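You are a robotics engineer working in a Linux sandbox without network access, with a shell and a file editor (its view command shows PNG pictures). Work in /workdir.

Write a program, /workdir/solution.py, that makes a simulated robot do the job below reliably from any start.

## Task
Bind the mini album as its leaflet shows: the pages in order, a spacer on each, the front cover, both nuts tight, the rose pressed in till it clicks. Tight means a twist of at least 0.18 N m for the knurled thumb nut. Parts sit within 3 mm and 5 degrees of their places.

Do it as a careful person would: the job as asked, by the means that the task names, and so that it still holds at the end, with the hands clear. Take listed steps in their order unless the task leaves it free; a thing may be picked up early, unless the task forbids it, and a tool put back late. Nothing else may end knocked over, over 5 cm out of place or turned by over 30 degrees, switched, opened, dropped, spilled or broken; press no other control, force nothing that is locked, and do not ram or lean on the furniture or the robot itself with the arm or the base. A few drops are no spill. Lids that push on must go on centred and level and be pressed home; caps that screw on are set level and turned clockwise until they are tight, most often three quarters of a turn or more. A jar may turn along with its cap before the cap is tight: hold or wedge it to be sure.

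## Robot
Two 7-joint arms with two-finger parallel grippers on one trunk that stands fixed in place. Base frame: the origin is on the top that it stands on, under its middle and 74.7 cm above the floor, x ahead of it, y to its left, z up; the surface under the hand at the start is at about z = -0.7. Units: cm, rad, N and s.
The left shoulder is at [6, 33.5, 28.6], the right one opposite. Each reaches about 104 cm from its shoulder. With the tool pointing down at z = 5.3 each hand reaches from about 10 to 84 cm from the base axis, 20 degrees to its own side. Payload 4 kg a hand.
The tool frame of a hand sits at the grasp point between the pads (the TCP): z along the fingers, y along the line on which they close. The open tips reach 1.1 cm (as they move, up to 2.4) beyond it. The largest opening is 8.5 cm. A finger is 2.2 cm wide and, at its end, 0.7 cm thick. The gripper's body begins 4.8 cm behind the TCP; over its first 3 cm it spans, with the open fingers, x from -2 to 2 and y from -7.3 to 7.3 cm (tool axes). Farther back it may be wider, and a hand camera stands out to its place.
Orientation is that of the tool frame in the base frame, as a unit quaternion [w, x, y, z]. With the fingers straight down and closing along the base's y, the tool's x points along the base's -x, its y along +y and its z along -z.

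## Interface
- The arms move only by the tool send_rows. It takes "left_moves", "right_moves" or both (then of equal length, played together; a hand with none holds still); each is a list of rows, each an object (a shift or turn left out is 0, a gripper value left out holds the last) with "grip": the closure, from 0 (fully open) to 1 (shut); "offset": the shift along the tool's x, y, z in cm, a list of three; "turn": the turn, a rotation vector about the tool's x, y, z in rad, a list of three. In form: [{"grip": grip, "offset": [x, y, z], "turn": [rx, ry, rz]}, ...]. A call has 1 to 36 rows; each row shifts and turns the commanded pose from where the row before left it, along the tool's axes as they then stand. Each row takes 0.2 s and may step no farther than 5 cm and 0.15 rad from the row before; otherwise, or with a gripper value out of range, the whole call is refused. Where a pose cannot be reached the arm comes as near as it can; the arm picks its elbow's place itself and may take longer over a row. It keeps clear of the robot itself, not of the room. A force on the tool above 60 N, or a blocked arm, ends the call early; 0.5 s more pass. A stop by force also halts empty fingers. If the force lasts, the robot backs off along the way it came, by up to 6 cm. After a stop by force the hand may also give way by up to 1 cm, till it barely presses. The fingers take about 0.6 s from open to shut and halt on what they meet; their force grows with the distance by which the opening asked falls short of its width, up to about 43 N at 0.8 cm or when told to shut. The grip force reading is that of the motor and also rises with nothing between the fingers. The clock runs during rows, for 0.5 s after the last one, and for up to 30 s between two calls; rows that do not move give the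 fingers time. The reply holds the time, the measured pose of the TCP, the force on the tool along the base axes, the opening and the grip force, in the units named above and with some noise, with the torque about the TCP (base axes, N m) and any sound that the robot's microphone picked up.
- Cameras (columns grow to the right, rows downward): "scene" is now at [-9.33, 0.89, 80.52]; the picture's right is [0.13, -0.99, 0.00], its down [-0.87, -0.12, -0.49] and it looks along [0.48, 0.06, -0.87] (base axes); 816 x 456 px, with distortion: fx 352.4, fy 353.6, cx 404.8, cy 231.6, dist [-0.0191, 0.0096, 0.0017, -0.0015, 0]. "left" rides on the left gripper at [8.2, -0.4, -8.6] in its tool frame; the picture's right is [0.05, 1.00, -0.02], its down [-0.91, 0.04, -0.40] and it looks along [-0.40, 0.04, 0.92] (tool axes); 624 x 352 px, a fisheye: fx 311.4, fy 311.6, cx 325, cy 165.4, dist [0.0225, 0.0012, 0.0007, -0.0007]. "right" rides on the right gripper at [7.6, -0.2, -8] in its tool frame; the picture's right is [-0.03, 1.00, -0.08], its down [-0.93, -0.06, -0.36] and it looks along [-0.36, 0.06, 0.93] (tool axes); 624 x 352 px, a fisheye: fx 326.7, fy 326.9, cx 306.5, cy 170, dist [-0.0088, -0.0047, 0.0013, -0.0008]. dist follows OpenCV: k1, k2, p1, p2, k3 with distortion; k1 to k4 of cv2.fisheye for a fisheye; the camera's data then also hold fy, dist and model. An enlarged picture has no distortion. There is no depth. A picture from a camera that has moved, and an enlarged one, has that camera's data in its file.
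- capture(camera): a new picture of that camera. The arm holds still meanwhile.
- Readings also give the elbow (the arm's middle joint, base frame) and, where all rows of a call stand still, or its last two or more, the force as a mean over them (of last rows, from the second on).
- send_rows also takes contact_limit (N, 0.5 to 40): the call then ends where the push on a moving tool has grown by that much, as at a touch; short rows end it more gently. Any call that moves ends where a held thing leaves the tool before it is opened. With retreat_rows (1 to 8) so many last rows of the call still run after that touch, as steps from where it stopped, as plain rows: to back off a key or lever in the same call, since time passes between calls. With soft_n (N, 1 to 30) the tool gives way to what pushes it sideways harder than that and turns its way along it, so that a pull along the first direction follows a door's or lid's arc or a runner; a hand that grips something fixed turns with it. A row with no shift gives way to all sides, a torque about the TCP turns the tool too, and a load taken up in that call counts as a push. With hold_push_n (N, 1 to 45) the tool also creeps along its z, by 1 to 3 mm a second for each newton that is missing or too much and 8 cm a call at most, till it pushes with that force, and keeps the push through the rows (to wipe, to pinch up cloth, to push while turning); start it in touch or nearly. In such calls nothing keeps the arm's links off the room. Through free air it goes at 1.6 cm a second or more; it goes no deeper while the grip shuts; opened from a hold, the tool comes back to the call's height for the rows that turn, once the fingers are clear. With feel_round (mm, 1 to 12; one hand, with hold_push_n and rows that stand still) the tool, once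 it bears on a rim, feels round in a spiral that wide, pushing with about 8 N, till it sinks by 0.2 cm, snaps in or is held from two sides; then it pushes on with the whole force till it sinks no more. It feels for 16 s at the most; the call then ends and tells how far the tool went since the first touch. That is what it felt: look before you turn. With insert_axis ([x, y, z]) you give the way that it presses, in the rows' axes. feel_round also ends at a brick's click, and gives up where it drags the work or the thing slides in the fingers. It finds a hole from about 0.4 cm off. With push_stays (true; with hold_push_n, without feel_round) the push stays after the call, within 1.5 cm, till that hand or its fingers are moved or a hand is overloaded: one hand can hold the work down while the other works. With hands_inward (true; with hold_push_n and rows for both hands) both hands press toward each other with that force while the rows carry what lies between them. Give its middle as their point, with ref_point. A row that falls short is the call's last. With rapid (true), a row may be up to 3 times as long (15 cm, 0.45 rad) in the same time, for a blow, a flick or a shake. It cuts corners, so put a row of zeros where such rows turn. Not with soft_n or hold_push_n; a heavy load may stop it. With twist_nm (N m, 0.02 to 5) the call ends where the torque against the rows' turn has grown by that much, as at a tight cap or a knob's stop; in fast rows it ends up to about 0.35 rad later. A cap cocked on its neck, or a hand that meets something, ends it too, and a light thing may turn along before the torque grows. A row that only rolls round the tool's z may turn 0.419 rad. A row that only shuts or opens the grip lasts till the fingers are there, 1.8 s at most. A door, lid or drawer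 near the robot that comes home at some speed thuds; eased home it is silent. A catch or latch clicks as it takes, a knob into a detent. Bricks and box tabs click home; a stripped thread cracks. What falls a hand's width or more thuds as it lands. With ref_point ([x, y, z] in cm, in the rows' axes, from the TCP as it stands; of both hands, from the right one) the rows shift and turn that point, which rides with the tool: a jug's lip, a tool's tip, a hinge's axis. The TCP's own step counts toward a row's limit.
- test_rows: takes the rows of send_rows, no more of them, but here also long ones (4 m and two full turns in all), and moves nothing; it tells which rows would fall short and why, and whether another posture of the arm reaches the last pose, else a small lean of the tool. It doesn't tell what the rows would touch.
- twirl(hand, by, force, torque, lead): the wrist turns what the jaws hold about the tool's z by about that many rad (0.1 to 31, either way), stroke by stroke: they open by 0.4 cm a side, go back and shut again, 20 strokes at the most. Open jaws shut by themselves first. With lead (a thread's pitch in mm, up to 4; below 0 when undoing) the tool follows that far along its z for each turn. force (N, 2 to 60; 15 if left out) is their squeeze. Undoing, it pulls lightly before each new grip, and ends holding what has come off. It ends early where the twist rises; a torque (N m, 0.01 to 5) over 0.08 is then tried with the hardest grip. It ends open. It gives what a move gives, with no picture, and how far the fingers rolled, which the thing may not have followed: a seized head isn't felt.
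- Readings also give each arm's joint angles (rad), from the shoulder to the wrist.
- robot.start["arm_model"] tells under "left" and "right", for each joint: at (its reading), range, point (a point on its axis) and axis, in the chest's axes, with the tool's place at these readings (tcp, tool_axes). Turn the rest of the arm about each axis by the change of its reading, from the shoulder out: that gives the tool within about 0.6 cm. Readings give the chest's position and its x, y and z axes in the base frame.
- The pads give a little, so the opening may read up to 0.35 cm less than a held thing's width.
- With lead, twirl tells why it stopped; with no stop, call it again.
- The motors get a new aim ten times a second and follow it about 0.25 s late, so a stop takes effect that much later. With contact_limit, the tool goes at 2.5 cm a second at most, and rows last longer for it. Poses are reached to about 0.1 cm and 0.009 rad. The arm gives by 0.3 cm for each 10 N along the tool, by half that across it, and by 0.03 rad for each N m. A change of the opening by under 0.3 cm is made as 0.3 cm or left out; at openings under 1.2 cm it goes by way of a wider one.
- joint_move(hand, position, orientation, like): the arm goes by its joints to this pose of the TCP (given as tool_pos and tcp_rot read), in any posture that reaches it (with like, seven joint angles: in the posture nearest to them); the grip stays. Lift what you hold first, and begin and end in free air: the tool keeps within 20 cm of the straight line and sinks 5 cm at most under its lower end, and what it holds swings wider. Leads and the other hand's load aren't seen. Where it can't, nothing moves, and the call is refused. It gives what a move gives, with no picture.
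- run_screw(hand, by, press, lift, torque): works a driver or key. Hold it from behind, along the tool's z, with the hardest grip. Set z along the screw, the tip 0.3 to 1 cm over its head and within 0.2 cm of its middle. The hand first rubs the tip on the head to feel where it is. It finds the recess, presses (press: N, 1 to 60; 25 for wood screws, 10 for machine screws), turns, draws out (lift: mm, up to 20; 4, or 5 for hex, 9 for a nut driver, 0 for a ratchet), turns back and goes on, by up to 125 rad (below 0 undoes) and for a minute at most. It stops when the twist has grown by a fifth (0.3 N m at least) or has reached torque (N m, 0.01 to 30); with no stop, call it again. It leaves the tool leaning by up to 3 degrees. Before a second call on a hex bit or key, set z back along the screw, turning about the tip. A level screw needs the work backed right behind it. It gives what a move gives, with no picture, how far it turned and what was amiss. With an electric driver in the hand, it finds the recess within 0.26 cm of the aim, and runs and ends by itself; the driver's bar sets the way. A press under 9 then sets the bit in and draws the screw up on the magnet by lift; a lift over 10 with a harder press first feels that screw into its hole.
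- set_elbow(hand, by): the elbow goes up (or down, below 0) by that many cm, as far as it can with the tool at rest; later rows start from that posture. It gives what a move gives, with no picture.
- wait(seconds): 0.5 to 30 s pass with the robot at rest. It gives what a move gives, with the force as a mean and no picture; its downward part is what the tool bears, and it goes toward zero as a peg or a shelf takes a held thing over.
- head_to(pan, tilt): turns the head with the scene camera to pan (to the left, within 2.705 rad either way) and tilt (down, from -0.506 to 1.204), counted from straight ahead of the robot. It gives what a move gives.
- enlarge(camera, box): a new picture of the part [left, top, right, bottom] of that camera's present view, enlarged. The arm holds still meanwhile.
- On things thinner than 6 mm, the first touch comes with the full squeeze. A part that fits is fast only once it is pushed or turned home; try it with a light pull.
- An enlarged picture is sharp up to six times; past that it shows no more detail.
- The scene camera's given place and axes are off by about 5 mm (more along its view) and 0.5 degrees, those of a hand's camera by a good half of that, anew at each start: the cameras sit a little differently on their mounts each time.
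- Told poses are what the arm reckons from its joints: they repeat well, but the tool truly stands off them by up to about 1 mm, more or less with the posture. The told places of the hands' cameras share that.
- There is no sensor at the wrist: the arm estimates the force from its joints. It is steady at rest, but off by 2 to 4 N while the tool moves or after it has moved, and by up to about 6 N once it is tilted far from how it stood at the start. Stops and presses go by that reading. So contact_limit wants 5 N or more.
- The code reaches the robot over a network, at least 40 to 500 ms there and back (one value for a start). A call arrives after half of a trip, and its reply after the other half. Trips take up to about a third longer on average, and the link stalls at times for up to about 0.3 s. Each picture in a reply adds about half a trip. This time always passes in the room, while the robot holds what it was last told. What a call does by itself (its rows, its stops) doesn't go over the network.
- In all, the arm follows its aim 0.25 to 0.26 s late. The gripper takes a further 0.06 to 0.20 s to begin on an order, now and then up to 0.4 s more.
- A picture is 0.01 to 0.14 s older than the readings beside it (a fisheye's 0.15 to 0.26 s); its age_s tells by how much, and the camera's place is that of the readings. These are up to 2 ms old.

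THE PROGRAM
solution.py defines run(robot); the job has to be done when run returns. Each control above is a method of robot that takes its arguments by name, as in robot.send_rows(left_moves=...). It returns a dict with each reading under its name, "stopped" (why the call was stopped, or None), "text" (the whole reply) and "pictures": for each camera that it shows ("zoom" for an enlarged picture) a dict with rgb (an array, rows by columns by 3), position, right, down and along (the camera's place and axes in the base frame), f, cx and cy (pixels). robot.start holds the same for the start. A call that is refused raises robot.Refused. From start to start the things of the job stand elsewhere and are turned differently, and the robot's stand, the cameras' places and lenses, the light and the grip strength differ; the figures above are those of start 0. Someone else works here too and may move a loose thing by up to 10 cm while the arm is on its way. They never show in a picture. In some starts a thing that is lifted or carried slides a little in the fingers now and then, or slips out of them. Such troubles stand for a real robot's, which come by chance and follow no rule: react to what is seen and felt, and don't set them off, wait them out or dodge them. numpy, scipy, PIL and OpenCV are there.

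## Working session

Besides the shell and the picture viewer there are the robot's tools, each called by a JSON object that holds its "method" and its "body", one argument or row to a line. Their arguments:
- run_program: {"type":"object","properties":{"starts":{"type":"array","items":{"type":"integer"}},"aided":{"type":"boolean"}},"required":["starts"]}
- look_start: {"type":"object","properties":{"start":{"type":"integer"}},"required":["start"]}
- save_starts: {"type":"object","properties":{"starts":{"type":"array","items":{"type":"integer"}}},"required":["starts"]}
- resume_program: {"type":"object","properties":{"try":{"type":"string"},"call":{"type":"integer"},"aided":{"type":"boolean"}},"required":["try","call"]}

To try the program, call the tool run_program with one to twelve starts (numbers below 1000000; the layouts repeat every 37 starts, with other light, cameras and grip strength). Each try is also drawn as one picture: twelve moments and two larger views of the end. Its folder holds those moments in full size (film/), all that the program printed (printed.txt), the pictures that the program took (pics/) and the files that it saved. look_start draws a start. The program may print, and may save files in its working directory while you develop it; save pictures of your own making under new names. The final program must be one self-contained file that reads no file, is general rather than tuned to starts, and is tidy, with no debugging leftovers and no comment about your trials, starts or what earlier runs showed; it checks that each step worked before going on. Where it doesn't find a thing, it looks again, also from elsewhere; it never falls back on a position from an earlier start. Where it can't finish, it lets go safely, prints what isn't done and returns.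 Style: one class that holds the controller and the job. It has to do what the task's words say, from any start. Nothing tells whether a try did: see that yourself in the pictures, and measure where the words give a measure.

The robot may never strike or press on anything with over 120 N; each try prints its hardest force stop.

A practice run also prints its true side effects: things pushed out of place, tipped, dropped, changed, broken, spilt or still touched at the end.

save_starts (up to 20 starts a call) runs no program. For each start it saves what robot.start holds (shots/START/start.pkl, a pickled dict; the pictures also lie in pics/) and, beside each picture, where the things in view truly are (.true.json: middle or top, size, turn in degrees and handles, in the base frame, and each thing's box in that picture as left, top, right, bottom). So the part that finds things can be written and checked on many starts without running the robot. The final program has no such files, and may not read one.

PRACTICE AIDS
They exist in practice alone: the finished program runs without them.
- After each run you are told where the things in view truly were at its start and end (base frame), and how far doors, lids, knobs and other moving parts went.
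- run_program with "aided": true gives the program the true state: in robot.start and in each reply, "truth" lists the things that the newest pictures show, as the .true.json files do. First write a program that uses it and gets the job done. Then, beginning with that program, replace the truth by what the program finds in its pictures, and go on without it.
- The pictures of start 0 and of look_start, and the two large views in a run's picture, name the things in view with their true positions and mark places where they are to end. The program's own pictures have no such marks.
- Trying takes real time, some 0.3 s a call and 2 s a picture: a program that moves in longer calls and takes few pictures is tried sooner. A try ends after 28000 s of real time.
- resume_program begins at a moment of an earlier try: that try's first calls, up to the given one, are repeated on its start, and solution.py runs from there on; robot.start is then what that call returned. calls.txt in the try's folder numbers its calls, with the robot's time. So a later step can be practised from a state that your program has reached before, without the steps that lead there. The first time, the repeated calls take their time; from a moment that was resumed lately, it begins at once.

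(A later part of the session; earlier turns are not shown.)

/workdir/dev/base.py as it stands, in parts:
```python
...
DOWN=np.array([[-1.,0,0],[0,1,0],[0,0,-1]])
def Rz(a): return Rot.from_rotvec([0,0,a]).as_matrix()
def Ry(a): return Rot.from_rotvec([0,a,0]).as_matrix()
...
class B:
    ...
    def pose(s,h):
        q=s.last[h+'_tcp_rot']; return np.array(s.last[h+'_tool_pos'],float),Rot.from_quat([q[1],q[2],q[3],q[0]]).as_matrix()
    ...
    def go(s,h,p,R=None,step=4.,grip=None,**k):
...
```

{"method": "run_program", "body": {
  "starts": [0],
  "aided": true
}}

```text
start 0: the program ran to its end; ended at 54 s after 39 calls; force stops 0; side effects: none; picture: runs/003_start0/film.png
truly, at the start (base frame, cm): red album page middle [33.1, 42.1, 1.3], turned -99.0 degrees; spine spacer middle [36.1, -20.2, 0.5], turned 79.0 degrees; orange album page middle [43.5, 24.5, 1.3], turned -99.0 degrees; spine spacer middle [35.8, -27.9, 0.5], turned 79.0 degrees; green album page middle [37.9, -11.1, 1.3], turned -99.0 degrees; spine spacer middle [33.7, -32.8, 0.5], turned 82.0 degrees; blue album page middle [45.9, 40.0, 1.3], turned -99.0 degrees; spine spacer middle [24.8, -20.4, 0.5], turned -108.0 degrees; purple album page middle [30.7, 26.5, 1.3], turned -99.0 degrees; spine spacer middle [23.6, -25.6, 0.5], turned 88.0 degrees; album front cover middle [25.1, -9.6, 1.4], turned -90.0 degrees; knurled thumb nut middle [25.1, -33.1, 0.6], turned -128.0 degrees; knurled thumb nut middle [20.2, -30.5, 0.6], turned 24.0 degrees; resin rose middle [44.5, 12.7, 1.0], turned -99.0 degrees; light box leaflet middle [57.1, -18.6, 13.3], turned -99.0 degrees; album leaflet middle [63.4, 27.2, 13.3], turned -99.0 degrees
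truly, at the end (base frame, cm): red album page middle [33.1, 42.1, 1.3], turned -99.0 degrees; spine spacer middle [36.1, -20.2, 0.5], turned 79.0 degrees; orange album page middle [43.5, 24.5, 1.3], turned -99.0 degrees; spine spacer middle [35.8, -27.9, 0.5], turned 79.0 degrees; green album page middle [37.9, -11.1, 1.3], turned -99.0 degrees; spine spacer middle [33.7, -32.8, 0.5], turned 82.0 degrees; blue album page middle [45.9, 40.0, 1.3], turned -99.0 degrees; spine spacer middle [24.8, -20.4, 0.5], turned -108.0 degrees; purple album page middle [30.7, 26.5, 1.3], turned -99.0 degrees; spine spacer middle [23.6, -25.6, 0.5], turned 88.0 degrees; album front cover middle [25.1, -9.6, 1.4], turned -90.0 degrees; knurled thumb nut middle [25.1, -33.1, 0.6], turned -128.0 degrees; knurled thumb nut middle [20.2, -30.5, 0.6], turned 24.0 degrees; resin rose middle [44.5, 12.7, 1.0], turned -99.0 degrees; light box leaflet middle [57.1, -18.6, 13.3], turned -99.0 degrees; album back cover middle [32.5, 8.0, 3.4], turned -99.0 degrees
ft_grip_force: 0.0
left_joint angles: [-1.738, 0.81, -1.906, 1.796, 0.757, 1.649, 2.913]
left_elbow: [-0.4, 62.41, 57.99]
right_tool_pos: [49.98, -21.37, 28.58]
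right_tcp_rot: [0.001, 0.0, 1.0, 0.0]
right_ft_force: [-0.2, -0.1, 0.4]
right_ft_torque: [0.05, -0.04, 0.01]
right_width: 8.52
right_grip_force: 0.0
right_joint angles: [-0.377, 0.583, -1.08, 1.445, 0.513, 1.415, 2.431]
right_elbow: [26.81, -42.22, 64.01]
left joints allow a turn about the tool's z of: [0.524, -6.283]
chest position: [0.01, 0.01, 28.58]
chest axes: [[1.0, 0.0, 0.0], [0.0, 1.0, 0.0], [0.0, 0.0, 1.0]]
head pan, tilt: [0.133, 1.063] dict_keys([])
STOP stopped in row 3 (right hand): the arm was blocked (upper arm on something outside); the commanded pose is now the measured one
2.72 times; it has an f, cx and cy of its own {'position': array([-9.34,  0.92, 80.52]), 'right': array([ 1.330e-01, -9.911e-01,  3.000e-04]), 'down': array([-0.8661, -0.1164, -0.4861]), 'along': array([ 0.4818,  0.0644, -0.8739]), 'f': 959.2, 'cx': 557.7, 'cy': 552.0, 'age_s': 0.037, 'rgb': (453, 816, 3)}
STOP stopped in row 4 (right hand): the arm was blocked; the commanded pose is now the measured one
STOP stopped in row 2 (right hand): the arm was blocked (upper arm on something outside); the commanded pose is now the measured one
time_s: 53.6
left_tool_pos: [30.0, 55.02, 30.02]
left_tcp_rot: [0.003, 0.079, 0.997, 0.0]
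left_ft_force: [1.5, -1.4, -1.2]
left_ft_torque: [0.11, 0.18, 0.01]
left_width: 8.52
left_grip_force: 0.1
left_joint angles: [-1.693, 0.899, -1.986, 1.796, 0.813, 1.735, 2.981]
left_elbow: [0.6, 65.09, 55.31]
right_tool_pos: [25.27, -32.08, 13.68]
right_tcp_rot: [0.008, 0.078, 0.997, -0.014]
right_ft_force: [-1.2, 1.0, -0.5]
right_ft_torque: [-0.23, -0.14, -0.04]
right_width: 8.52
right_grip_force: 0.0
right_joint angles: [-1.126, 0.246, -1.377, 2.489, 0.461, 0.653, 2.367]
right_elbow: [9.2, -42.21, 69.51]
right hand out of reach, approached as far as the arm can: row 2 (row 2: joint 4 at its end (1 is at the shoulder); short by 3.2 cm and 0.0 rad)
right joints allow a turn about the tool's z of: [5.76, -2.094]
the right upper arm leant on something, up to 53 N
chest position: [0.01, 0.01, 28.58]
chest axes: [[1.0, 0.0, -0.0001], [0.0, 1.0, -0.0003], [0.0001, 0.0003, 1.0]]
head pan, tilt: [0.133, 1.063]
hardest press of base, trunk or arm so far: 50 N
stops so far: 3
stopped in row 2 (right hand): the arm was blocked (upper arm on something outside); the commanded pose is now the measured one
```

View /workdir/runs/003_start0/film.png

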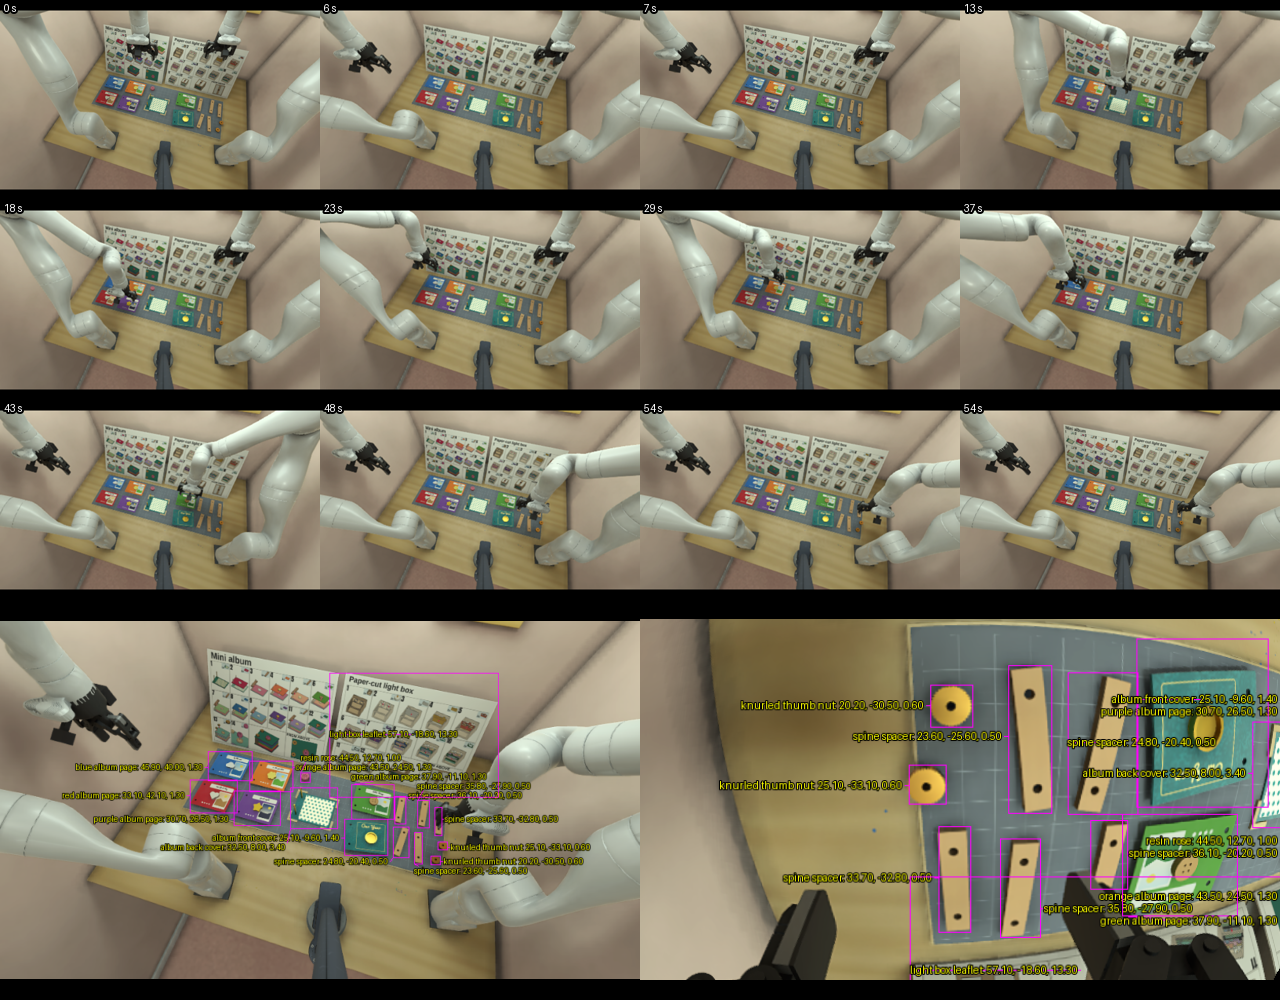

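```bash
cd /workdir; ls -R runs/003_start0; cat runs/003_start0/calls.txt | cut -c1-250; head -c 1500 runs/003_start0/printed.txt
```

```text
runs/003_start0:
calls.txt
film
film.png
pics
printed.txt
solution.py
store.pkl

runs/003_start0/film:
00_0s.png
01_6s.png
02_7s.png
03_13s.png
04_18s.png
05_23s.png
06_29s.png
07_37s.png
08_43s.png
09_48s.png
10_54s.png
11_54s.png

runs/003_start0/pics:
000_left.json
000_left.png
000_right.json
000_right.png
000_scene.json
000_scene.png
004_scene.json
004_scene.png
005_zoom.json
005_zoom.png
006_zoom.json
006_zoom.png
007_zoom.json
007_zoom.png
008_zoom.json
008_zoom.png
012_left.json
012_left.png
015_left.json
015_left.png
019_left.json
019_left.png
023_left.json
023_left.png
027_left.json
027_left.png
030_left.json
030_left.png
037_right.json
037_right.png
040_right.json
040_right.png
044_right.json
044_right.png
048_right.json
048_right.png
1 4.7 s send_rows
2 6.2 s send_rows
3 6.5 s capture
4 6.9 s enlarge
5 7.3 s enlarge
6 7.7 s enlarge
7 8.2 s enlarge
8 12.5 s send_rows
9 14.2 s send_rows
10 14.5 s capture
11 16.3 s send_rows
12 17.5 s send_rows
13 17.8 s capture
14 19.7 s send_rows
15 20.8 s send_rows
16 21.1 s capture
17 23.5 s send_rows
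18 24.7 s send_rows
19 25.0 s capture
20 27.1 s send_rows
21 29.2 s send_rows
22 29.4 s capture
23 31.9 s send_rows
24 33.2 s send_rows
25 33.4 s capture
26 36.8 s send_rows
27 39.0 s send_rows
28 41.6 s send_rows
29 43.1 s send_rows
30 43.3 s capture
31 45.0 s send_rows
32 46.4 s send_rows
33 46.6 s capture
34 48.5 s send_rows
35 49.8 s send_rows
36 50.0 s capture
37 52.4 s send_rows
38 53.6 s send_rows
39 53.9 s capture
['Refused', 'start']
[{'name': 'red album page', 'centre': [33.1, 42.1, 1.3], 'size': [12.6, 9.8, 1.0], 'yaw': -99.0, 'tilt': 0, 'foot_top_z': [0.8, 1.8]}, {'name': 'spine spacer', 'centre': [36.1, -20.2, 0.5], 'size': [2.0, 9.8, 0.8], 'yaw': 79.0, 'tilt': 0, 'foot_top_z': [0.1, 0.9]}, {'name': 'orange album page', 'centre': [43.5, 24.5, 1.3], 'size': [12.6, 9.8, 1.0], 'yaw': -99.0, 'tilt': 0, 'foot_top_z': [0.8, 1.8]}, {'name': 'spine spacer', 'centre': [35.8, -27.9, 0.5], 'size': [2.0, 9.8, 0.8], 'yaw': 79.0, 'tilt': 0, 'foot_top_z': [0.1, 0.9]}, {'name': 'green album page', 'centre': [37.9, -11.1, 1.3], 'size': [12.6, 9.8, 1.0], 'yaw': -99.0, 'tilt': 0, 'foot_top_z': [0.8, 1.8]}, {'name': 'spine spacer', 'centre': [33.7, -32.8, 0.5], 'size': [2.0, 9.8, 0.8], 'yaw': 82.0, 'tilt': 0, 'foot_top_z': [0.1, 0.9]}, {'name': 'blue album page', 'centre': [45.9, 40.0, 1.3], 'size': [12.6, 9.8, 1.0], 'yaw': -99.0, 'tilt': 0, 'foot_top_z': [0.8, 1.8]}, {'name': 'spine spacer', 'centre': [24.8, -20.4, 0.5], 'size': [2.0, 9.8, 0.8], 'yaw': -108.0, 'tilt': 0, 'foot_top_z': [0.1, 0.9]}, {'name': 'purple album page', 'centre': [30.7, 26.5, 1.3], 'size': [12.6, 9.8, 1.0], 'yaw': -99.0, 'tilt': 0, 'foot_top_z': [0.8, 1.8]}, {'name': 'spine spacer', 'centre': [23.6, -25.6, 0.5], 'size': [2.0, 9.8, 0.8], 'yaw': 88.0, 'tilt': 0, 'foot_top_z': [0.1, 0.9]}, {'name': 'album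 front cover', 'centre': [25.1, -9.6, 1.4], 'size': [13.1, 10.4, 1.2], 'yaw': -90.0, 'tilt': 0, 'foot_top_z': [0.8, 2.0]}, {'n
```

```bash
cd /workdir; cat > dev/mont.py <<'E'
import sys, cv2, numpy as np
out=sys.argv[1]; cols=int(sys.argv[2]); sc=float(sys.argv[3]); fs=sys.argv[4:]
ims=[cv2.imread(f) for f in fs]
ims=[cv2.resize(i,None,fx=sc,fy=sc,interpolation=cv2.INTER_CUBIC if sc>1 else cv2.INTER_AREA) for i in ims]
H=max(i.shape[0] for i in ims);W=max(i.shape[1] for i in ims)
rows=(len(ims)+cols-1)//cols
M=np.zeros((rows*H,cols*W,3),np.uint8)
for k,i in enumerate(ims):
    y,x=(k//cols)*H,(k%cols)*W
    M[y:y+i.shape[0],x:x+i.shape[1]]=i
    cv2.putText(M,fs[k].split('/')[-1][:-4],(x+3,y+12),0,0.4,(0,255,255),1)
cv2.imwrite(out,M)
E
P=runs/003_start0/pics; python3 dev/mont.py dev/a.png 2 1 $P/00[5-8]_zoom.png; python3 dev/mont.py dev/b.png 3 1 $P/0[1-3]?_left.png $P/037_right.png $P/04[04]_right.png
```

```text
(no output)
```

View /workdir/dev/a.png

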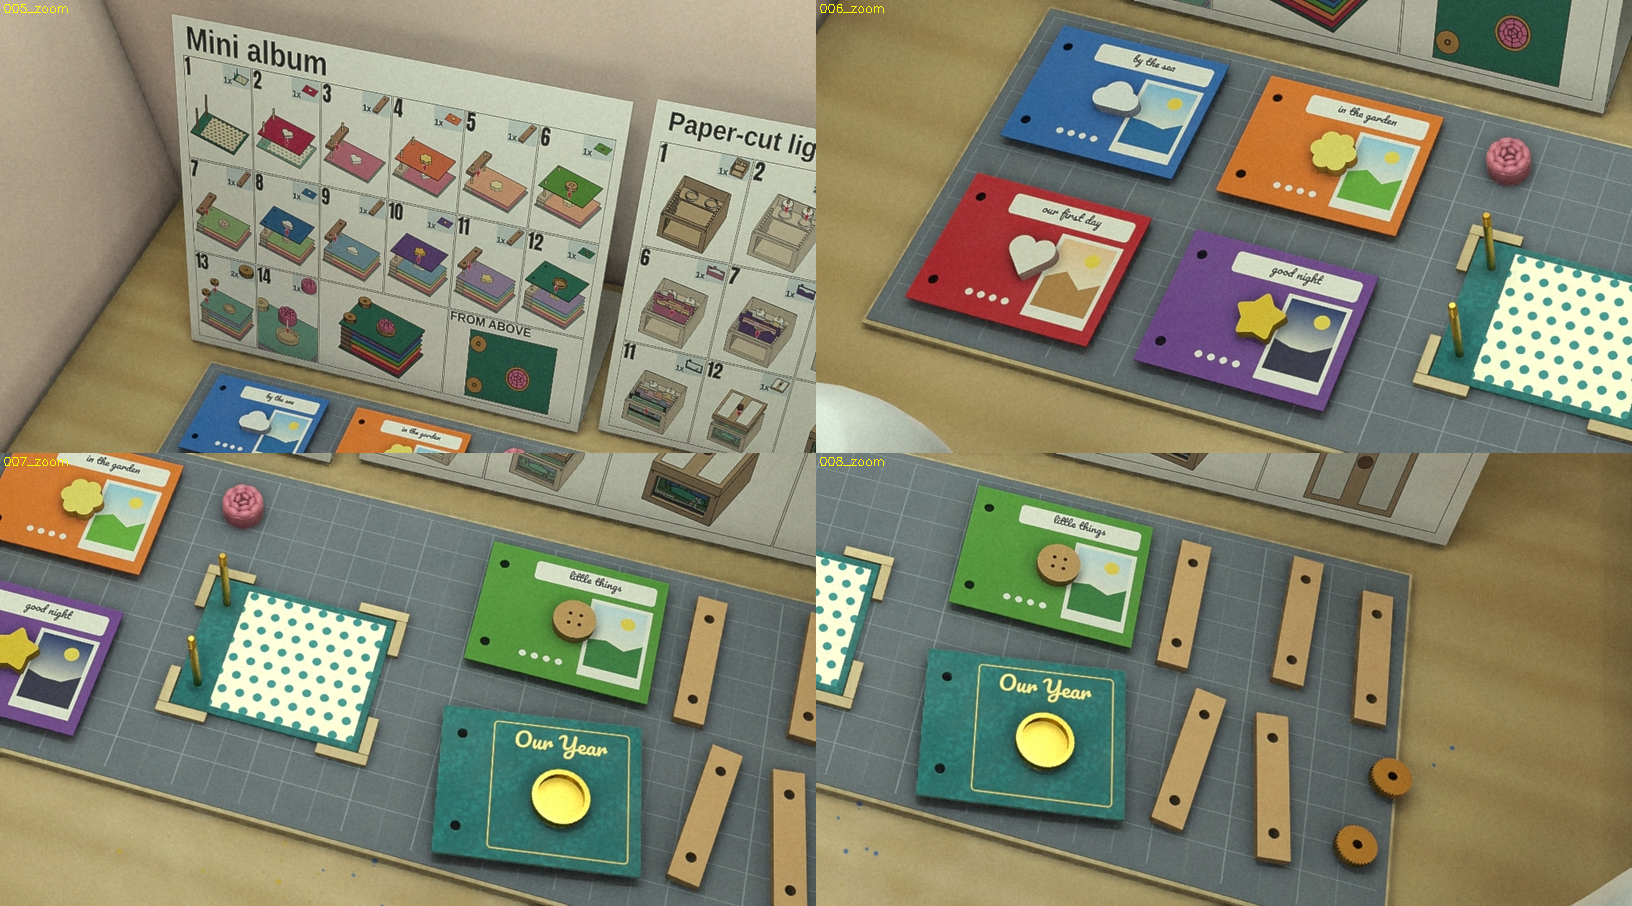

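View /workdir/dev/b.png

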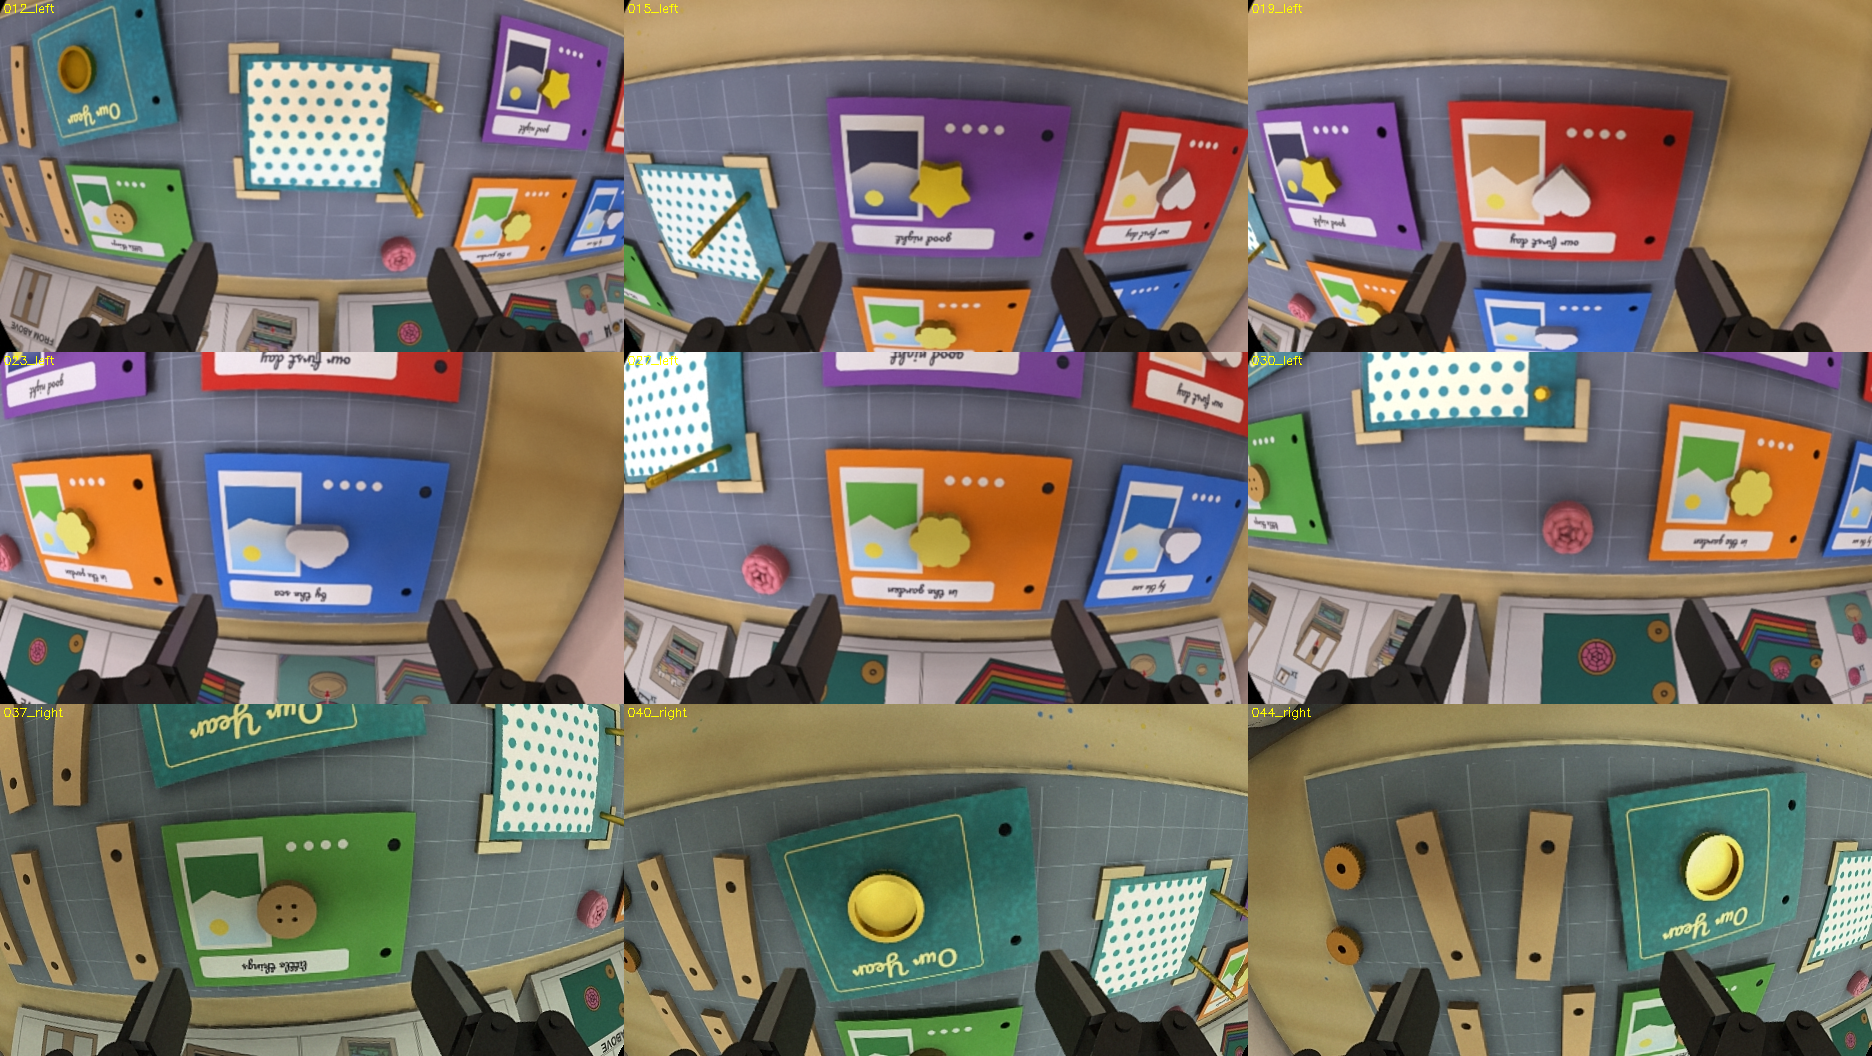

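```bash
cd /workdir; cat > dev/cam.py <<'E'
import numpy as np, cv2, json, pickle
def project(pic,P):
    P=np.asarray(P,float)-pic['position']
    x,y,z=P@np.asarray(pic['right']),P@np.asarray(pic['down']),P@np.asarray(pic['along'])
    m=pic.get('model'); d=pic.get('dist')
    if m=='fisheye':
        r=np.hypot(x,y)+1e-12; t=np.arctan2(r,z); t2=t*t
        td=t*(1+t2*(d[0]+t2*(d[1]+t2*(d[2]+t2*d[3])))); u,v=x/r*td,y/r*td
    else:
        z=np.maximum(z,1e-3);u,v=x/z,y/z
        if m=='radial':
            r2=u*u+v*v;k=1+r2*(d[0]+r2*(d[1]+r2*d[4]))
            u,v=u*k+2*d[2]*u*v+d[3]*(r2+2*u*u),v*k+d[2]*(r2+2*v*v)+2*d[3]*u*v
    return np.stack([u*pic['f']+pic['cx'],v*pic.get('fy',pic['f'])+pic['cy']],-1)
def truth(s):
    T={}
    for c in ('scene','left','right'):
        for t in json.load(open(f'/workdir/shots/{s}/pics/000_{c}.true.json'))['things']:
            T[(t['name'],tuple(t['centre']))]=t
    return list(T.values())
def start(s): return pickle.load(open(f'/workdir/shots/{s}/start.pkl','rb'))
def matframe(s):
    T=truth(s); g=lambda n:np.array([t for t in T if t['name'].startswith(n)][0]['centre'])
    d=g('blue')-g('green'); a=np.arctan2(d[1],d[0])-np.pi/2; sc=np.linalg.norm(d)/51.8
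    R=np.array([[np.cos(a),-np.sin(a),0],[np.sin(a),np.cos(a),0],[0,0,1]])
    c=g('orange')+R@np.array([-6.45,-18.1,-1.2])*sc
    return c,R,sc
E
cat > dev/o.py <<'E'
import sys; sys.path.insert(0,'dev')
from cam import *
ims=[]
for s in range(16):
    c,R,sc=matframe(s)
    X,Y=np.meshgrid(np.arange(55,-55,-.4),np.arange(90,-90,-.4),indexing='ij')
    P=np.stack([X,Y,-0.8+0*X],-1)@R.T+c
    p=start(s)['pictures']['scene']; uv=project(p,P).astype(np.float32)
    im=cv2.remap(p['rgb'],uv[...,0],uv[...,1],1)
    for y in(-60,60): cv2.line(im,(int((90-y)/.4),0),(int((90-y)/.4),300),(255,0,0),1)
    cv2.line(im,(0,int(15/.4)),(450,int(15/.4)),(255,0,0),1)
    ims.append(im)
cv2.imwrite('dev/a.png',np.vstack([np.hstack(ims[i:i+4]) for i in range(0,16,4)])[:,:,::-1])
for s in range(37):
    c,R,sc=matframe(s); T=truth(s)
    o=f"{s} c={np.round(c,1)} yaw {np.degrees(np.arctan2(R[1,0],R[0,0])):.0f} sc {sc:.3f} shR_y {(R.T@([6,-33.5,0]-c))[1]:.0f} shL_y {(R.T@([6,33.5,0]-c))[1]:.0f} "
    for t in T:
        if t['name'][:3] in('spi','knu'):
            p=np.array(t['centre'][:2]); dr=np.linalg.norm(p-[6,-33.5]); dl=np.linalg.norm(p-[6,33.5])
            if dr<25: o+=f" {t['name'][0]}:{dr:.0f}/{dl:.0f}"
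    print(o)
E
python3 dev/o.py
```

```text
0 c=[34.3  7.6  0.1] yaw -9 sc 0.999 shR_y -45 shL_y 21  s:23/57 s:19/62 k:19/69 k:15/66
1 c=[ 31.7 -20.   -0. ] yaw -12 sc 1.028 shR_y -18 shL_y 47  s:21/84 s:22/87 k:24/90
2 c=[36.5  5.9  0.3] yaw -11 sc 1.076 shR_y -44 shL_y 22  s:21/61 s:19/66 k:16/70 k:12/67
3 c=[33.4 -5.  -0.1] yaw 9 sc 1.003 shR_y -24 shL_y 42 
4 c=[31.  -3.2  0. ] yaw 7 sc 1.049 shR_y -27 shL_y 39  s:21/72 s:23/77 k:24/81
5 c=[31.   7.1  0.7] yaw -4 sc 1.066 shR_y -42 shL_y 25  s:19/56 s:17/63 k:16/71 k:12/67
6 c=[35.5  3.7 -0.1] yaw -9 sc 1.031 shR_y -41 shL_y 25  s:20/62 s:16/66 k:19/73 k:15/71
7 c=[32.3 16.1  0.4] yaw 12 sc 1.067 shR_y -43 shL_y 23 
8 c=[30.8 11.8  0.2] yaw 4 sc 1.009 shR_y -43 shL_y 24  s:25/56 s:23/62 k:22/65 k:19/66
9 c=[31.8 17.5  0.7] yaw 9 sc 1.018 shR_y -46 shL_y 20 
10 c=[31.3 16.6  0.7] yaw 10 sc 1.004 shR_y -45 shL_y 21 
11 c=[34.2  0.4  0.3] yaw 13 sc 1.059 shR_y -27 shL_y 38 
12 c=[30.3 15.7  0.7] yaw 6 sc 1.007 shR_y -46 shL_y 20  k:21/60
13 c=[31.3 11.  -0.2] yaw 1 sc 1.008 shR_y -44 shL_y 23  s:23/55 s:20/60 k:20/65 k:15/65
14 c=[37.9 -6.   0. ] yaw 11 sc 1.045 shR_y -21 shL_y 45 
15 c=[30.5 14.2  0.4] yaw 1 sc 1.021 shR_y -47 shL_y 20  s:24/56 k:25/63 k:18/62
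16 c=[31.9  9.4 -0.2] yaw 2 sc 1.051 shR_y -42 shL_y 25  s:20/65 k:21/69 k:16/69
17 c=[35.6  9.9  0.2] yaw -5 sc 1.037 shR_y -46 shL_y 21  s:22/61 k:23/66 k:18/64
18 c=[29.9 14.1  0.1] yaw 2 sc 1.016 shR_y -47 shL_y 20  s:24/53 s:21/58 k:21/65 k:15/62
19 c=[34.7  6.   0.4] yaw -10 sc 1.003 shR_y -44 shL_y 22  s:21/58 s:18/62 k:18/66 k:11/64
20 c=[36.7  0.9  0.7] yaw -11 sc 1.054 shR_y -40 shL_y 26  s:18/65 s:18/70 k:17/73 k:14/72
21 c=[29.6 14.4  0.3] yaw 9 sc 1.011 shR_y -44 shL_y 22  s:25/59 k:19/62
22 c=[34.7  9.2  0. ] yaw -3 sc 1.046 shR_y -44 shL_y 23  s:25/58 s:21/63 k:23/71 k:15/66
23 c=[36.3 -1.8 -0.1] yaw 6 sc 1.017 shR_y -29 shL_y 38  k:24/81
24 c=[34.2  9.  -0.2] yaw 3 sc 1.024 shR_y -41 shL_y 26  s:24/64 k:20/69
25 c=[34.9 -1.2  0.2] yaw 10 sc 1.011 shR_y -27 shL_y 39 
26 c=[37.1 11.5  0.5] yaw -2 sc 1.039 shR_y -46 shL_y 21  k:18/65
27 c=[32.8 -6.6  0.2] yaw 5 sc 1.016 shR_y -24 shL_y 42  s:24/74 s:25/80 k:22/82
28 c=[28.9 13.6 -0.1] yaw 8 sc 1.051 shR_y -43 shL_y 23  s:24/55 s:24/60 k:25/65 k:20/65
29 c=[32.7 -4.9 -0. ] yaw 5 sc 1.035 shR_y -26 shL_y 41  s:21/73 s:24/78 k:23/83
30 c=[37.2  1.9  0.4] yaw -10 sc 1.050 shR_y -40 shL_y 26  s:20/63 s:18/68 k:23/76 k:15/70
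31 c=[36.5  1.   0.2] yaw -10 sc 1.061 shR_y -39 shL_y 27  s:20/65 s:16/67 k:20/74 k:11/71
32 c=[36.4  3.3  0.1] yaw -7 sc 1.059 shR_y -40 shL_y 26  s:19/62 s:17/68 k:24/75 k:14/71
33 c=[35.8  8.9 -0.1] yaw 1 sc 1.072 shR_y -42 shL_y 25  s:23/66 k:17/70
34 c=[33.   5.7  0.4] yaw -8 sc 1.037 shR_y -43 shL_y 24  s:17/59 s:16/65 k:16/70 k:10/67
35 c=[36.6 -6.  -0.1] yaw 9 sc 1.065 shR_y -23 shL_y 44 
36 c=[32.2 10.   0.8] yaw -3 sc 1.036 shR_y -45 shL_y 22  s:23/57 s:19/62 k:20/68 k:13/67
```

View /workdir/dev/a.png

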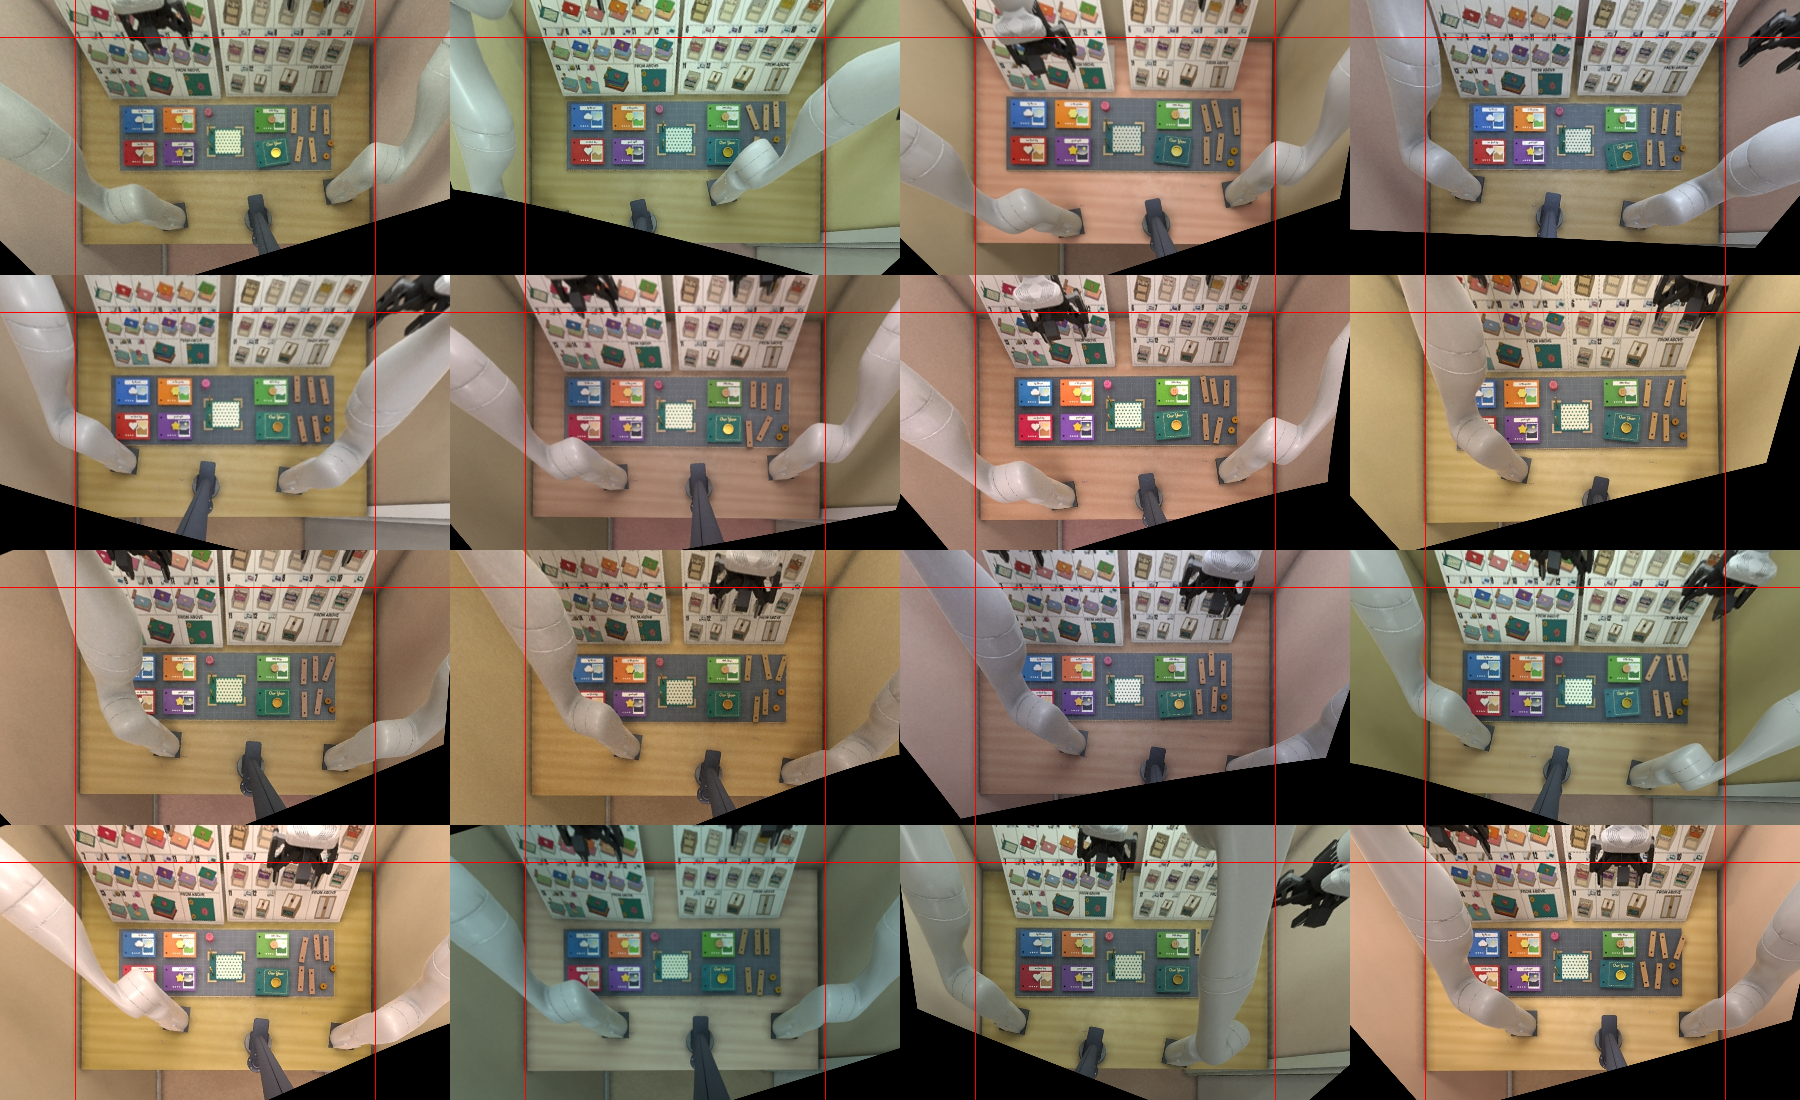

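{"method": "save_starts", "body": {
  "starts": [37,74,111,38,75,66,103,370000,999999]
}}

```text
shots/37: start.pkl, pics/000_scene.true.json, pics/000_right.true.json, pics/000_left.true.json
shots/74: start.pkl, pics/000_scene.true.json, pics/000_right.true.json, pics/000_left.true.json
shots/111: start.pkl, pics/000_scene.true.json, pics/000_right.true.json, pics/000_left.true.json
shots/38: start.pkl, pics/000_scene.true.json, pics/000_right.true.json, pics/000_left.true.json
shots/75: start.pkl, pics/000_scene.true.json, pics/000_right.true.json, pics/000_left.true.json
shots/66: start.pkl, pics/000_scene.true.json, pics/000_right.true.json, pics/000_left.true.json
shots/103: start.pkl, pics/000_scene.true.json, pics/000_right.true.json, pics/000_left.true.json
shots/370000: start.pkl, pics/000_scene.true.json, pics/000_right.true.json, pics/000_left.true.json
shots/999999: start.pkl, pics/000_scene.true.json, pics/000_right.true.json, pics/000_left.true.json
```

```bash
cd /workdir; cat > dev/t3.py <<'E'
import sys; sys.path.insert(0,'dev')
from cam import *
for s in [0,37,74,111,370000,999999,1,38,75,29,66,103]:
    T=truth(s); d=start(s)
    print(s,d['left_tool_pos'],' '.join(f"{t['name'][:3]}{t['centre']}{t['yaw']:.0f}/{t['size'][1]}" for t in T if t['name'][:3] in('red','knu','res') or 'front' in t['name']))
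E
python3 dev/t3.py
cat dev/base.py > solution.py; cat >> solution.py <<'E'
def swivel(b,h):
    S=np.array([6,33 if h=='left' else -33,28.6]); p,R=b.pose(h); W=p-30.95*R[:,2]; E=np.array(b.last[h+'_elbow'])
    u=(W-S)/np.linalg.norm(W-S); up=np.array([0,0,1.])-u*u[2]; up/=np.linalg.norm(up); lf=np.cross(up,u)
    return f"{h} p={np.round(p,2)} d={np.linalg.norm(W-S):.1f} swivel(left+)={np.degrees(np.arctan2((E-S)@lf,(E-S)@up)):.0f} E={E} q={b.last[h+'_joint angles']} t={b.last['time_s']}"
def extra(r):
    return [l for l in r['text'].split('\n') if not l.startswith(('left_','right_','chest','head','time_s'))]
def run(robot):
    b=B(robot)
    for h in('left','right'):
        print(swivel(b,h))
        b.last=robot.set_elbow(hand=h,by=20); print(extra(b.last)); print(swivel(b,h))
    R=Rz(np.radians(-9))@DOWN
    b.go('right',[38,-25,25],R); print(swivel(b,'right'))
    for p in [[34,10,20],[33,42,12],[45,40,8],[30,26,12],[30,26,6],[30,26,14],[34,7,14],[25,-9,14],[34,10,20]]:
        b.go('left',p,R); print(swivel(b,'left'),extra(b.last))
    r=robot.test_rows(left_moves=[{'offset':[14,23,15]},{'offset':[-10,0,0]}]); print(r)
    # post close-ups
    b.go('left',[35,11.5,10],R)
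    r=robot.capture(camera='left')
    pic=r['pictures']['left']
    for box in ([280,110,420,190],[280,170,420,250],[200,60,500,260]):
        r=robot.enlarge(camera='left',box=box); print(r['text'],{k:(v if k!='rgb' else v.shape) for k,v in r['pictures']['zoom'].items()},list(r.keys()))
    b.go('left',[35,11.5,14],R)
    b.go('left',[47,12.3,14],R)
    b.go('left',[47,12.3,5],R)
    r=robot.capture(camera='left')
    r=robot.enlarge(camera='left',box=[240,110,420,240])
    b.go('left',[47,12.3,14],R)
    b.go('left',[38,35,25],R)
    for p,t in [([30,-28,15],0),([23,-28,12],20),([20.2,-30.5,6],25),([17,-31,6],33),([23,-28,12],25),([34,10,14],25),([34,10,14],0),([38,-25,25],0)]:
        b.go('right',p,Rz(np.radians(-9))@Ry(np.radians(t))@DOWN); print(swivel(b,'right'),extra(b.last))
        if p[0]==20.2: 
            robot.capture(camera='right'); robot.enlarge(camera='right',box=[220,130,400,270])
E
```

```text
0 [43.18, 15.86, 30.09] red[33.1, 42.1, 1.3]-99/9.8 alb[25.1, -9.6, 1.4]-90/10.4 knu[25.1, -33.1, 0.6]-128/2.3 knu[20.2, -30.5, 0.6]24/2.3 res[44.5, 12.7, 1.0]-99/3.0
37 [47.38, 26.58, 26.97] red[33.1, 42.1, 1.3]-99/9.8 alb[25.1, -9.6, 1.4]-90/10.4 knu[25.1, -33.1, 0.6]-128/2.3 knu[20.2, -30.5, 0.6]24/2.3 res[44.5, 12.7, 1.0]-99/3.0
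74 [41.97, 18.65, 32.84] red[33.1, 42.1, 1.3]-99/9.8 alb[25.1, -9.6, 1.4]-90/10.4 knu[25.1, -33.1, 0.6]-128/2.3 knu[20.2, -30.5, 0.6]24/2.3 res[44.5, 12.7, 1.0]-99/3.0
111 [43.24, 15.76, 29.18] red[33.1, 42.1, 1.3]-99/9.8 alb[25.1, -9.6, 1.4]-90/10.4 knu[25.1, -33.1, 0.6]-128/2.3 knu[20.2, -30.5, 0.6]24/2.3 res[44.5, 12.7, 1.0]-99/3.0
370000 [49.38, 22.69, 24.58] red[33.1, 42.1, 1.3]-99/9.8 alb[25.1, -9.6, 1.4]-90/10.4 knu[25.1, -33.1, 0.6]-128/2.3 knu[20.2, -30.5, 0.6]24/2.3 res[44.5, 12.7, 1.0]-99/3.0
999999 [48.5, 24.58, 25.58] red[33.1, 42.1, 1.3]-99/9.8 alb[25.1, -9.6, 1.4]-90/10.4 knu[25.1, -33.1, 0.6]-128/2.3 knu[20.2, -30.5, 0.6]24/2.3 res[44.5, 12.7, 1.0]-99/3.0
1 [53.91, -6.86, 28.6] red[32.3, 15.4, 1.3]-102/10.1 alb[21.3, -36.7, 1.3]-102/10.7 knu[21.5, -57.9, 0.6]-34/2.4 knu[13.5, -56.6, 0.6]-37/2.4 res[42.3, -15.4, 0.9]-102/3.0
38 [54.32, -0.56, 28.66] red[32.3, 15.4, 1.3]-102/10.1 alb[21.3, -36.7, 1.3]-102/10.7 knu[21.5, -57.9, 0.6]-34/2.4 knu[13.5, -56.6, 0.6]-37/2.4 res[42.3, -15.4, 0.9]-102/3.0
75 [37.27, -5.19, 23.77] red[32.3, 15.4, 1.3]-102/10.1 alb[21.3, -36.7, 1.3]-102/10.7 knu[21.5, -57.9, 0.6]-34/2.4 knu[13.5, -56.6, 0.6]-37/2.4 res[42.3, -15.4, 0.9]-102/3.0
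29 [54.38, 0.21, 30.17] red[22.7, 29.4, 1.2]-85/10.2 alb[26.1, -25.6, 1.3]171/10.7 knu[30.3, -45.9, 0.5]-107/2.4 knu[24.6, -47.5, 0.5]-25/2.4 res[41.5, 2.8, 0.9]-85/3.1
66 [45.88, 3.24, 24.74] red[22.7, 29.4, 1.2]-85/10.2 alb[26.1, -25.6, 1.3]171/10.7 knu[30.3, -45.9, 0.5]-107/2.4 knu[24.6, -47.5, 0.5]-25/2.4 res[41.5, 2.8, 0.9]-85/3.1
103 [54.32, -0.38, 29.63] red[22.7, 29.4, 1.2]-85/10.2 alb[26.0, -25.6, 1.3]171/10.7 knu[30.3, -45.9, 0.5]-107/2.4 knu[24.6, -47.5, 0.5]-25/2.4 res[41.5, 2.8, 0.9]-85/3.1
```

{"method": "run_program", "body": {
  "starts": [0],
  "aided": true
}}

```text
start 0: the program ran to its end; ended at 51 s after 35 calls; force stops 0; side effects: none; picture: runs/005_start0/film.png
truly, at the start (base frame, cm): red album page middle [33.1, 42.1, 1.3], turned -99.0 degrees; spine spacer middle [36.1, -20.2, 0.5], turned 79.0 degrees; orange album page middle [43.5, 24.5, 1.3], turned -99.0 degrees; spine spacer middle [35.8, -27.9, 0.5], turned 79.0 degrees; green album page middle [37.9, -11.1, 1.3], turned -99.0 degrees; spine spacer middle [33.7, -32.8, 0.5], turned 82.0 degrees; blue album page middle [45.9, 40.0, 1.3], turned -99.0 degrees; spine spacer middle [24.8, -20.4, 0.5], turned -108.0 degrees; purple album page middle [30.7, 26.5, 1.3], turned -99.0 degrees; spine spacer middle [23.6, -25.6, 0.5], turned 88.0 degrees; album front cover middle [25.1, -9.6, 1.4], turned -90.0 degrees; knurled thumb nut middle [25.1, -33.1, 0.6], turned -128.0 degrees; knurled thumb nut middle [20.2, -30.5, 0.6], turned 24.0 degrees; resin rose middle [44.5, 12.7, 1.0], turned -99.0 degrees; light box leaflet middle [57.1, -18.6, 13.3], turned -99.0 degrees; album leaflet middle [63.4, 27.2, 13.3], turned -99.0 degrees
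truly, at the end (base frame, cm): red album page middle [33.1, 42.1, 1.3], turned -99.0 degrees; spine spacer middle [36.1, -20.2, 0.5], turned 79.0 degrees; orange album page middle [43.5, 24.5, 1.3], turned -99.0 degrees; spine spacer middle [35.8, -27.9, 0.5], turned 79.0 degrees; green album page middle [37.9, -11.1, 1.3], turned -99.0 degrees; spine spacer middle [33.7, -32.8, 0.5], turned 82.0 degrees; blue album page middle [45.9, 40.0, 1.3], turned -99.0 degrees; spine spacer middle [24.8, -20.4, 0.5], turned -108.0 degrees; purple album page middle [30.7, 26.5, 1.3], turned -99.0 degrees; spine spacer middle [23.6, -25.6, 0.5], turned 88.0 degrees; album front cover middle [25.1, -9.6, 1.4], turned -90.0 degrees; knurled thumb nut middle [25.1, -33.1, 0.6], turned -128.0 degrees; knurled thumb nut middle [20.2, -30.5, 0.6], turned 24.0 degrees; resin rose middle [44.5, 12.7, 1.0], turned -99.0 degrees; light box leaflet middle [57.1, -18.6, 13.3], turned -99.0 degrees; album leaflet middle [63.4, 27.2, 13.3], turned -99.0 degrees
; it has an f, cx and cy of its own', 'truth', 'pictures']
4.26 times; it has an f, cx and cy of its own {'position': array([26.79, 12.28, 18.56]), 'right': array([0.1096, 0.9936, 0.0281]), 'down': array([ 0.908 , -0.1116,  0.4038]), 'along': array([ 0.4043, -0.0187, -0.9145]), 'f': 1326.4, 'cx': 197.2, 'cy': 112.1, 'age_s': 0.2, 'rgb': (624, 624, 3)} ['stopped', 'text', '4.26 times; it has an f, cx and cy of its own', 'truth', 'pictures']
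1.84 times; it has an f, cx and cy of its own {'position': array([26.79, 12.28, 18.56]), 'right': array([0.1096, 0.9936, 0.0281]), 'down': array([ 0.9081, -0.1115,  0.4037]), 'along': array([ 0.4042, -0.0187, -0.9145]), 'f': 572.4, 'cx': 251.4, 'cy': 324.2, 'age_s': 0.202, 'rgb': (624, 624, 3)} ['stopped', 'text', '1.84 times; it has an f, cx and cy of its own', 'truth', 'pictures']
right p=[ 29.91 -28.    15.05] d=29.9 swivel(left+)=-3 E=[ 10.91 -33.82  70.41] q=[-0.056, 0.122, -0.281, 2.344, 0.054, 0.681, 2.717] t=37.4 ["right joints allow a turn about the tool's z of: [5.934, -0.349]"]
right p=[ 23.03 -28.07  12.01] d=30.3 swivel(left+)=-7 E=[ 19.   -35.09  68.5 ] q=[-0.119, 0.323, -0.284, 2.332, -0.026, 0.831, 2.838] t=38.8 ["right joints allow a turn about the tool's z of: [6.283, -2.094]"]
right p=[ 20.19 -30.49   5.94] d=27.7 swivel(left+)=-12 E=[ 27.59 -39.3   64.2 ] q=[-0.258, 0.567, -0.347, 2.412, 0.134, 0.625, 2.779] t=39.9 ["right joints allow a turn about the tool's z of: [6.283, -2.094]"]
right p=[ 17.03 -31.02   6.05] d=27.8 swivel(left+)=-16 E=[ 29.8  -41.99  62.1 ] q=[-0.337, 0.654, -0.419, 2.407, 0.197, 0.703, 2.719] t=41.8 ["right joints allow a turn about the tool's z of: [6.283, -2.094]"]
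right p=[ 23.06 -27.88  12.03] d=32.3 swivel(left+)=-14 E=[ 22.4  -39.11  66.9 ] q=[-0.323, 0.436, -0.543, 2.262, 0.08, 0.915, 2.7] t=43.2 ["right joints allow a turn about the tool's z of: [6.283, -2.094]"]
right p=[33.89 10.   13.87] d=59.6 swivel(left+)=-25 E=[ 34.3  -17.23  55.4 ] q=[0.527, 0.887, -0.531, 1.253, 0.021, 1.3, 2.053] t=45.9 ["right joints allow a turn about the tool's z of: [5.76, -1.745]"]
right p=[34.06  9.91 14.1 ] d=53.7 swivel(left+)=-15 E=[ 25.21 -15.5   61.69] q=[0.763, 0.672, -0.377, 1.515, 0.274, 1.002, 1.772] t=47.5 ["right joints allow a turn about the tool's z of: [5.934, -1.92]"]
right p=[ 37.87 -24.93  24.95] d=42.7 swivel(left+)=-4 E=[ 11.19 -33.9   70.32] q=[-0.066, 0.131, -0.344, 1.925, 0.045, 1.089, 2.688] t=51.0 ["right joints allow a turn about the tool's z of: [5.76, -0.349]"]
```

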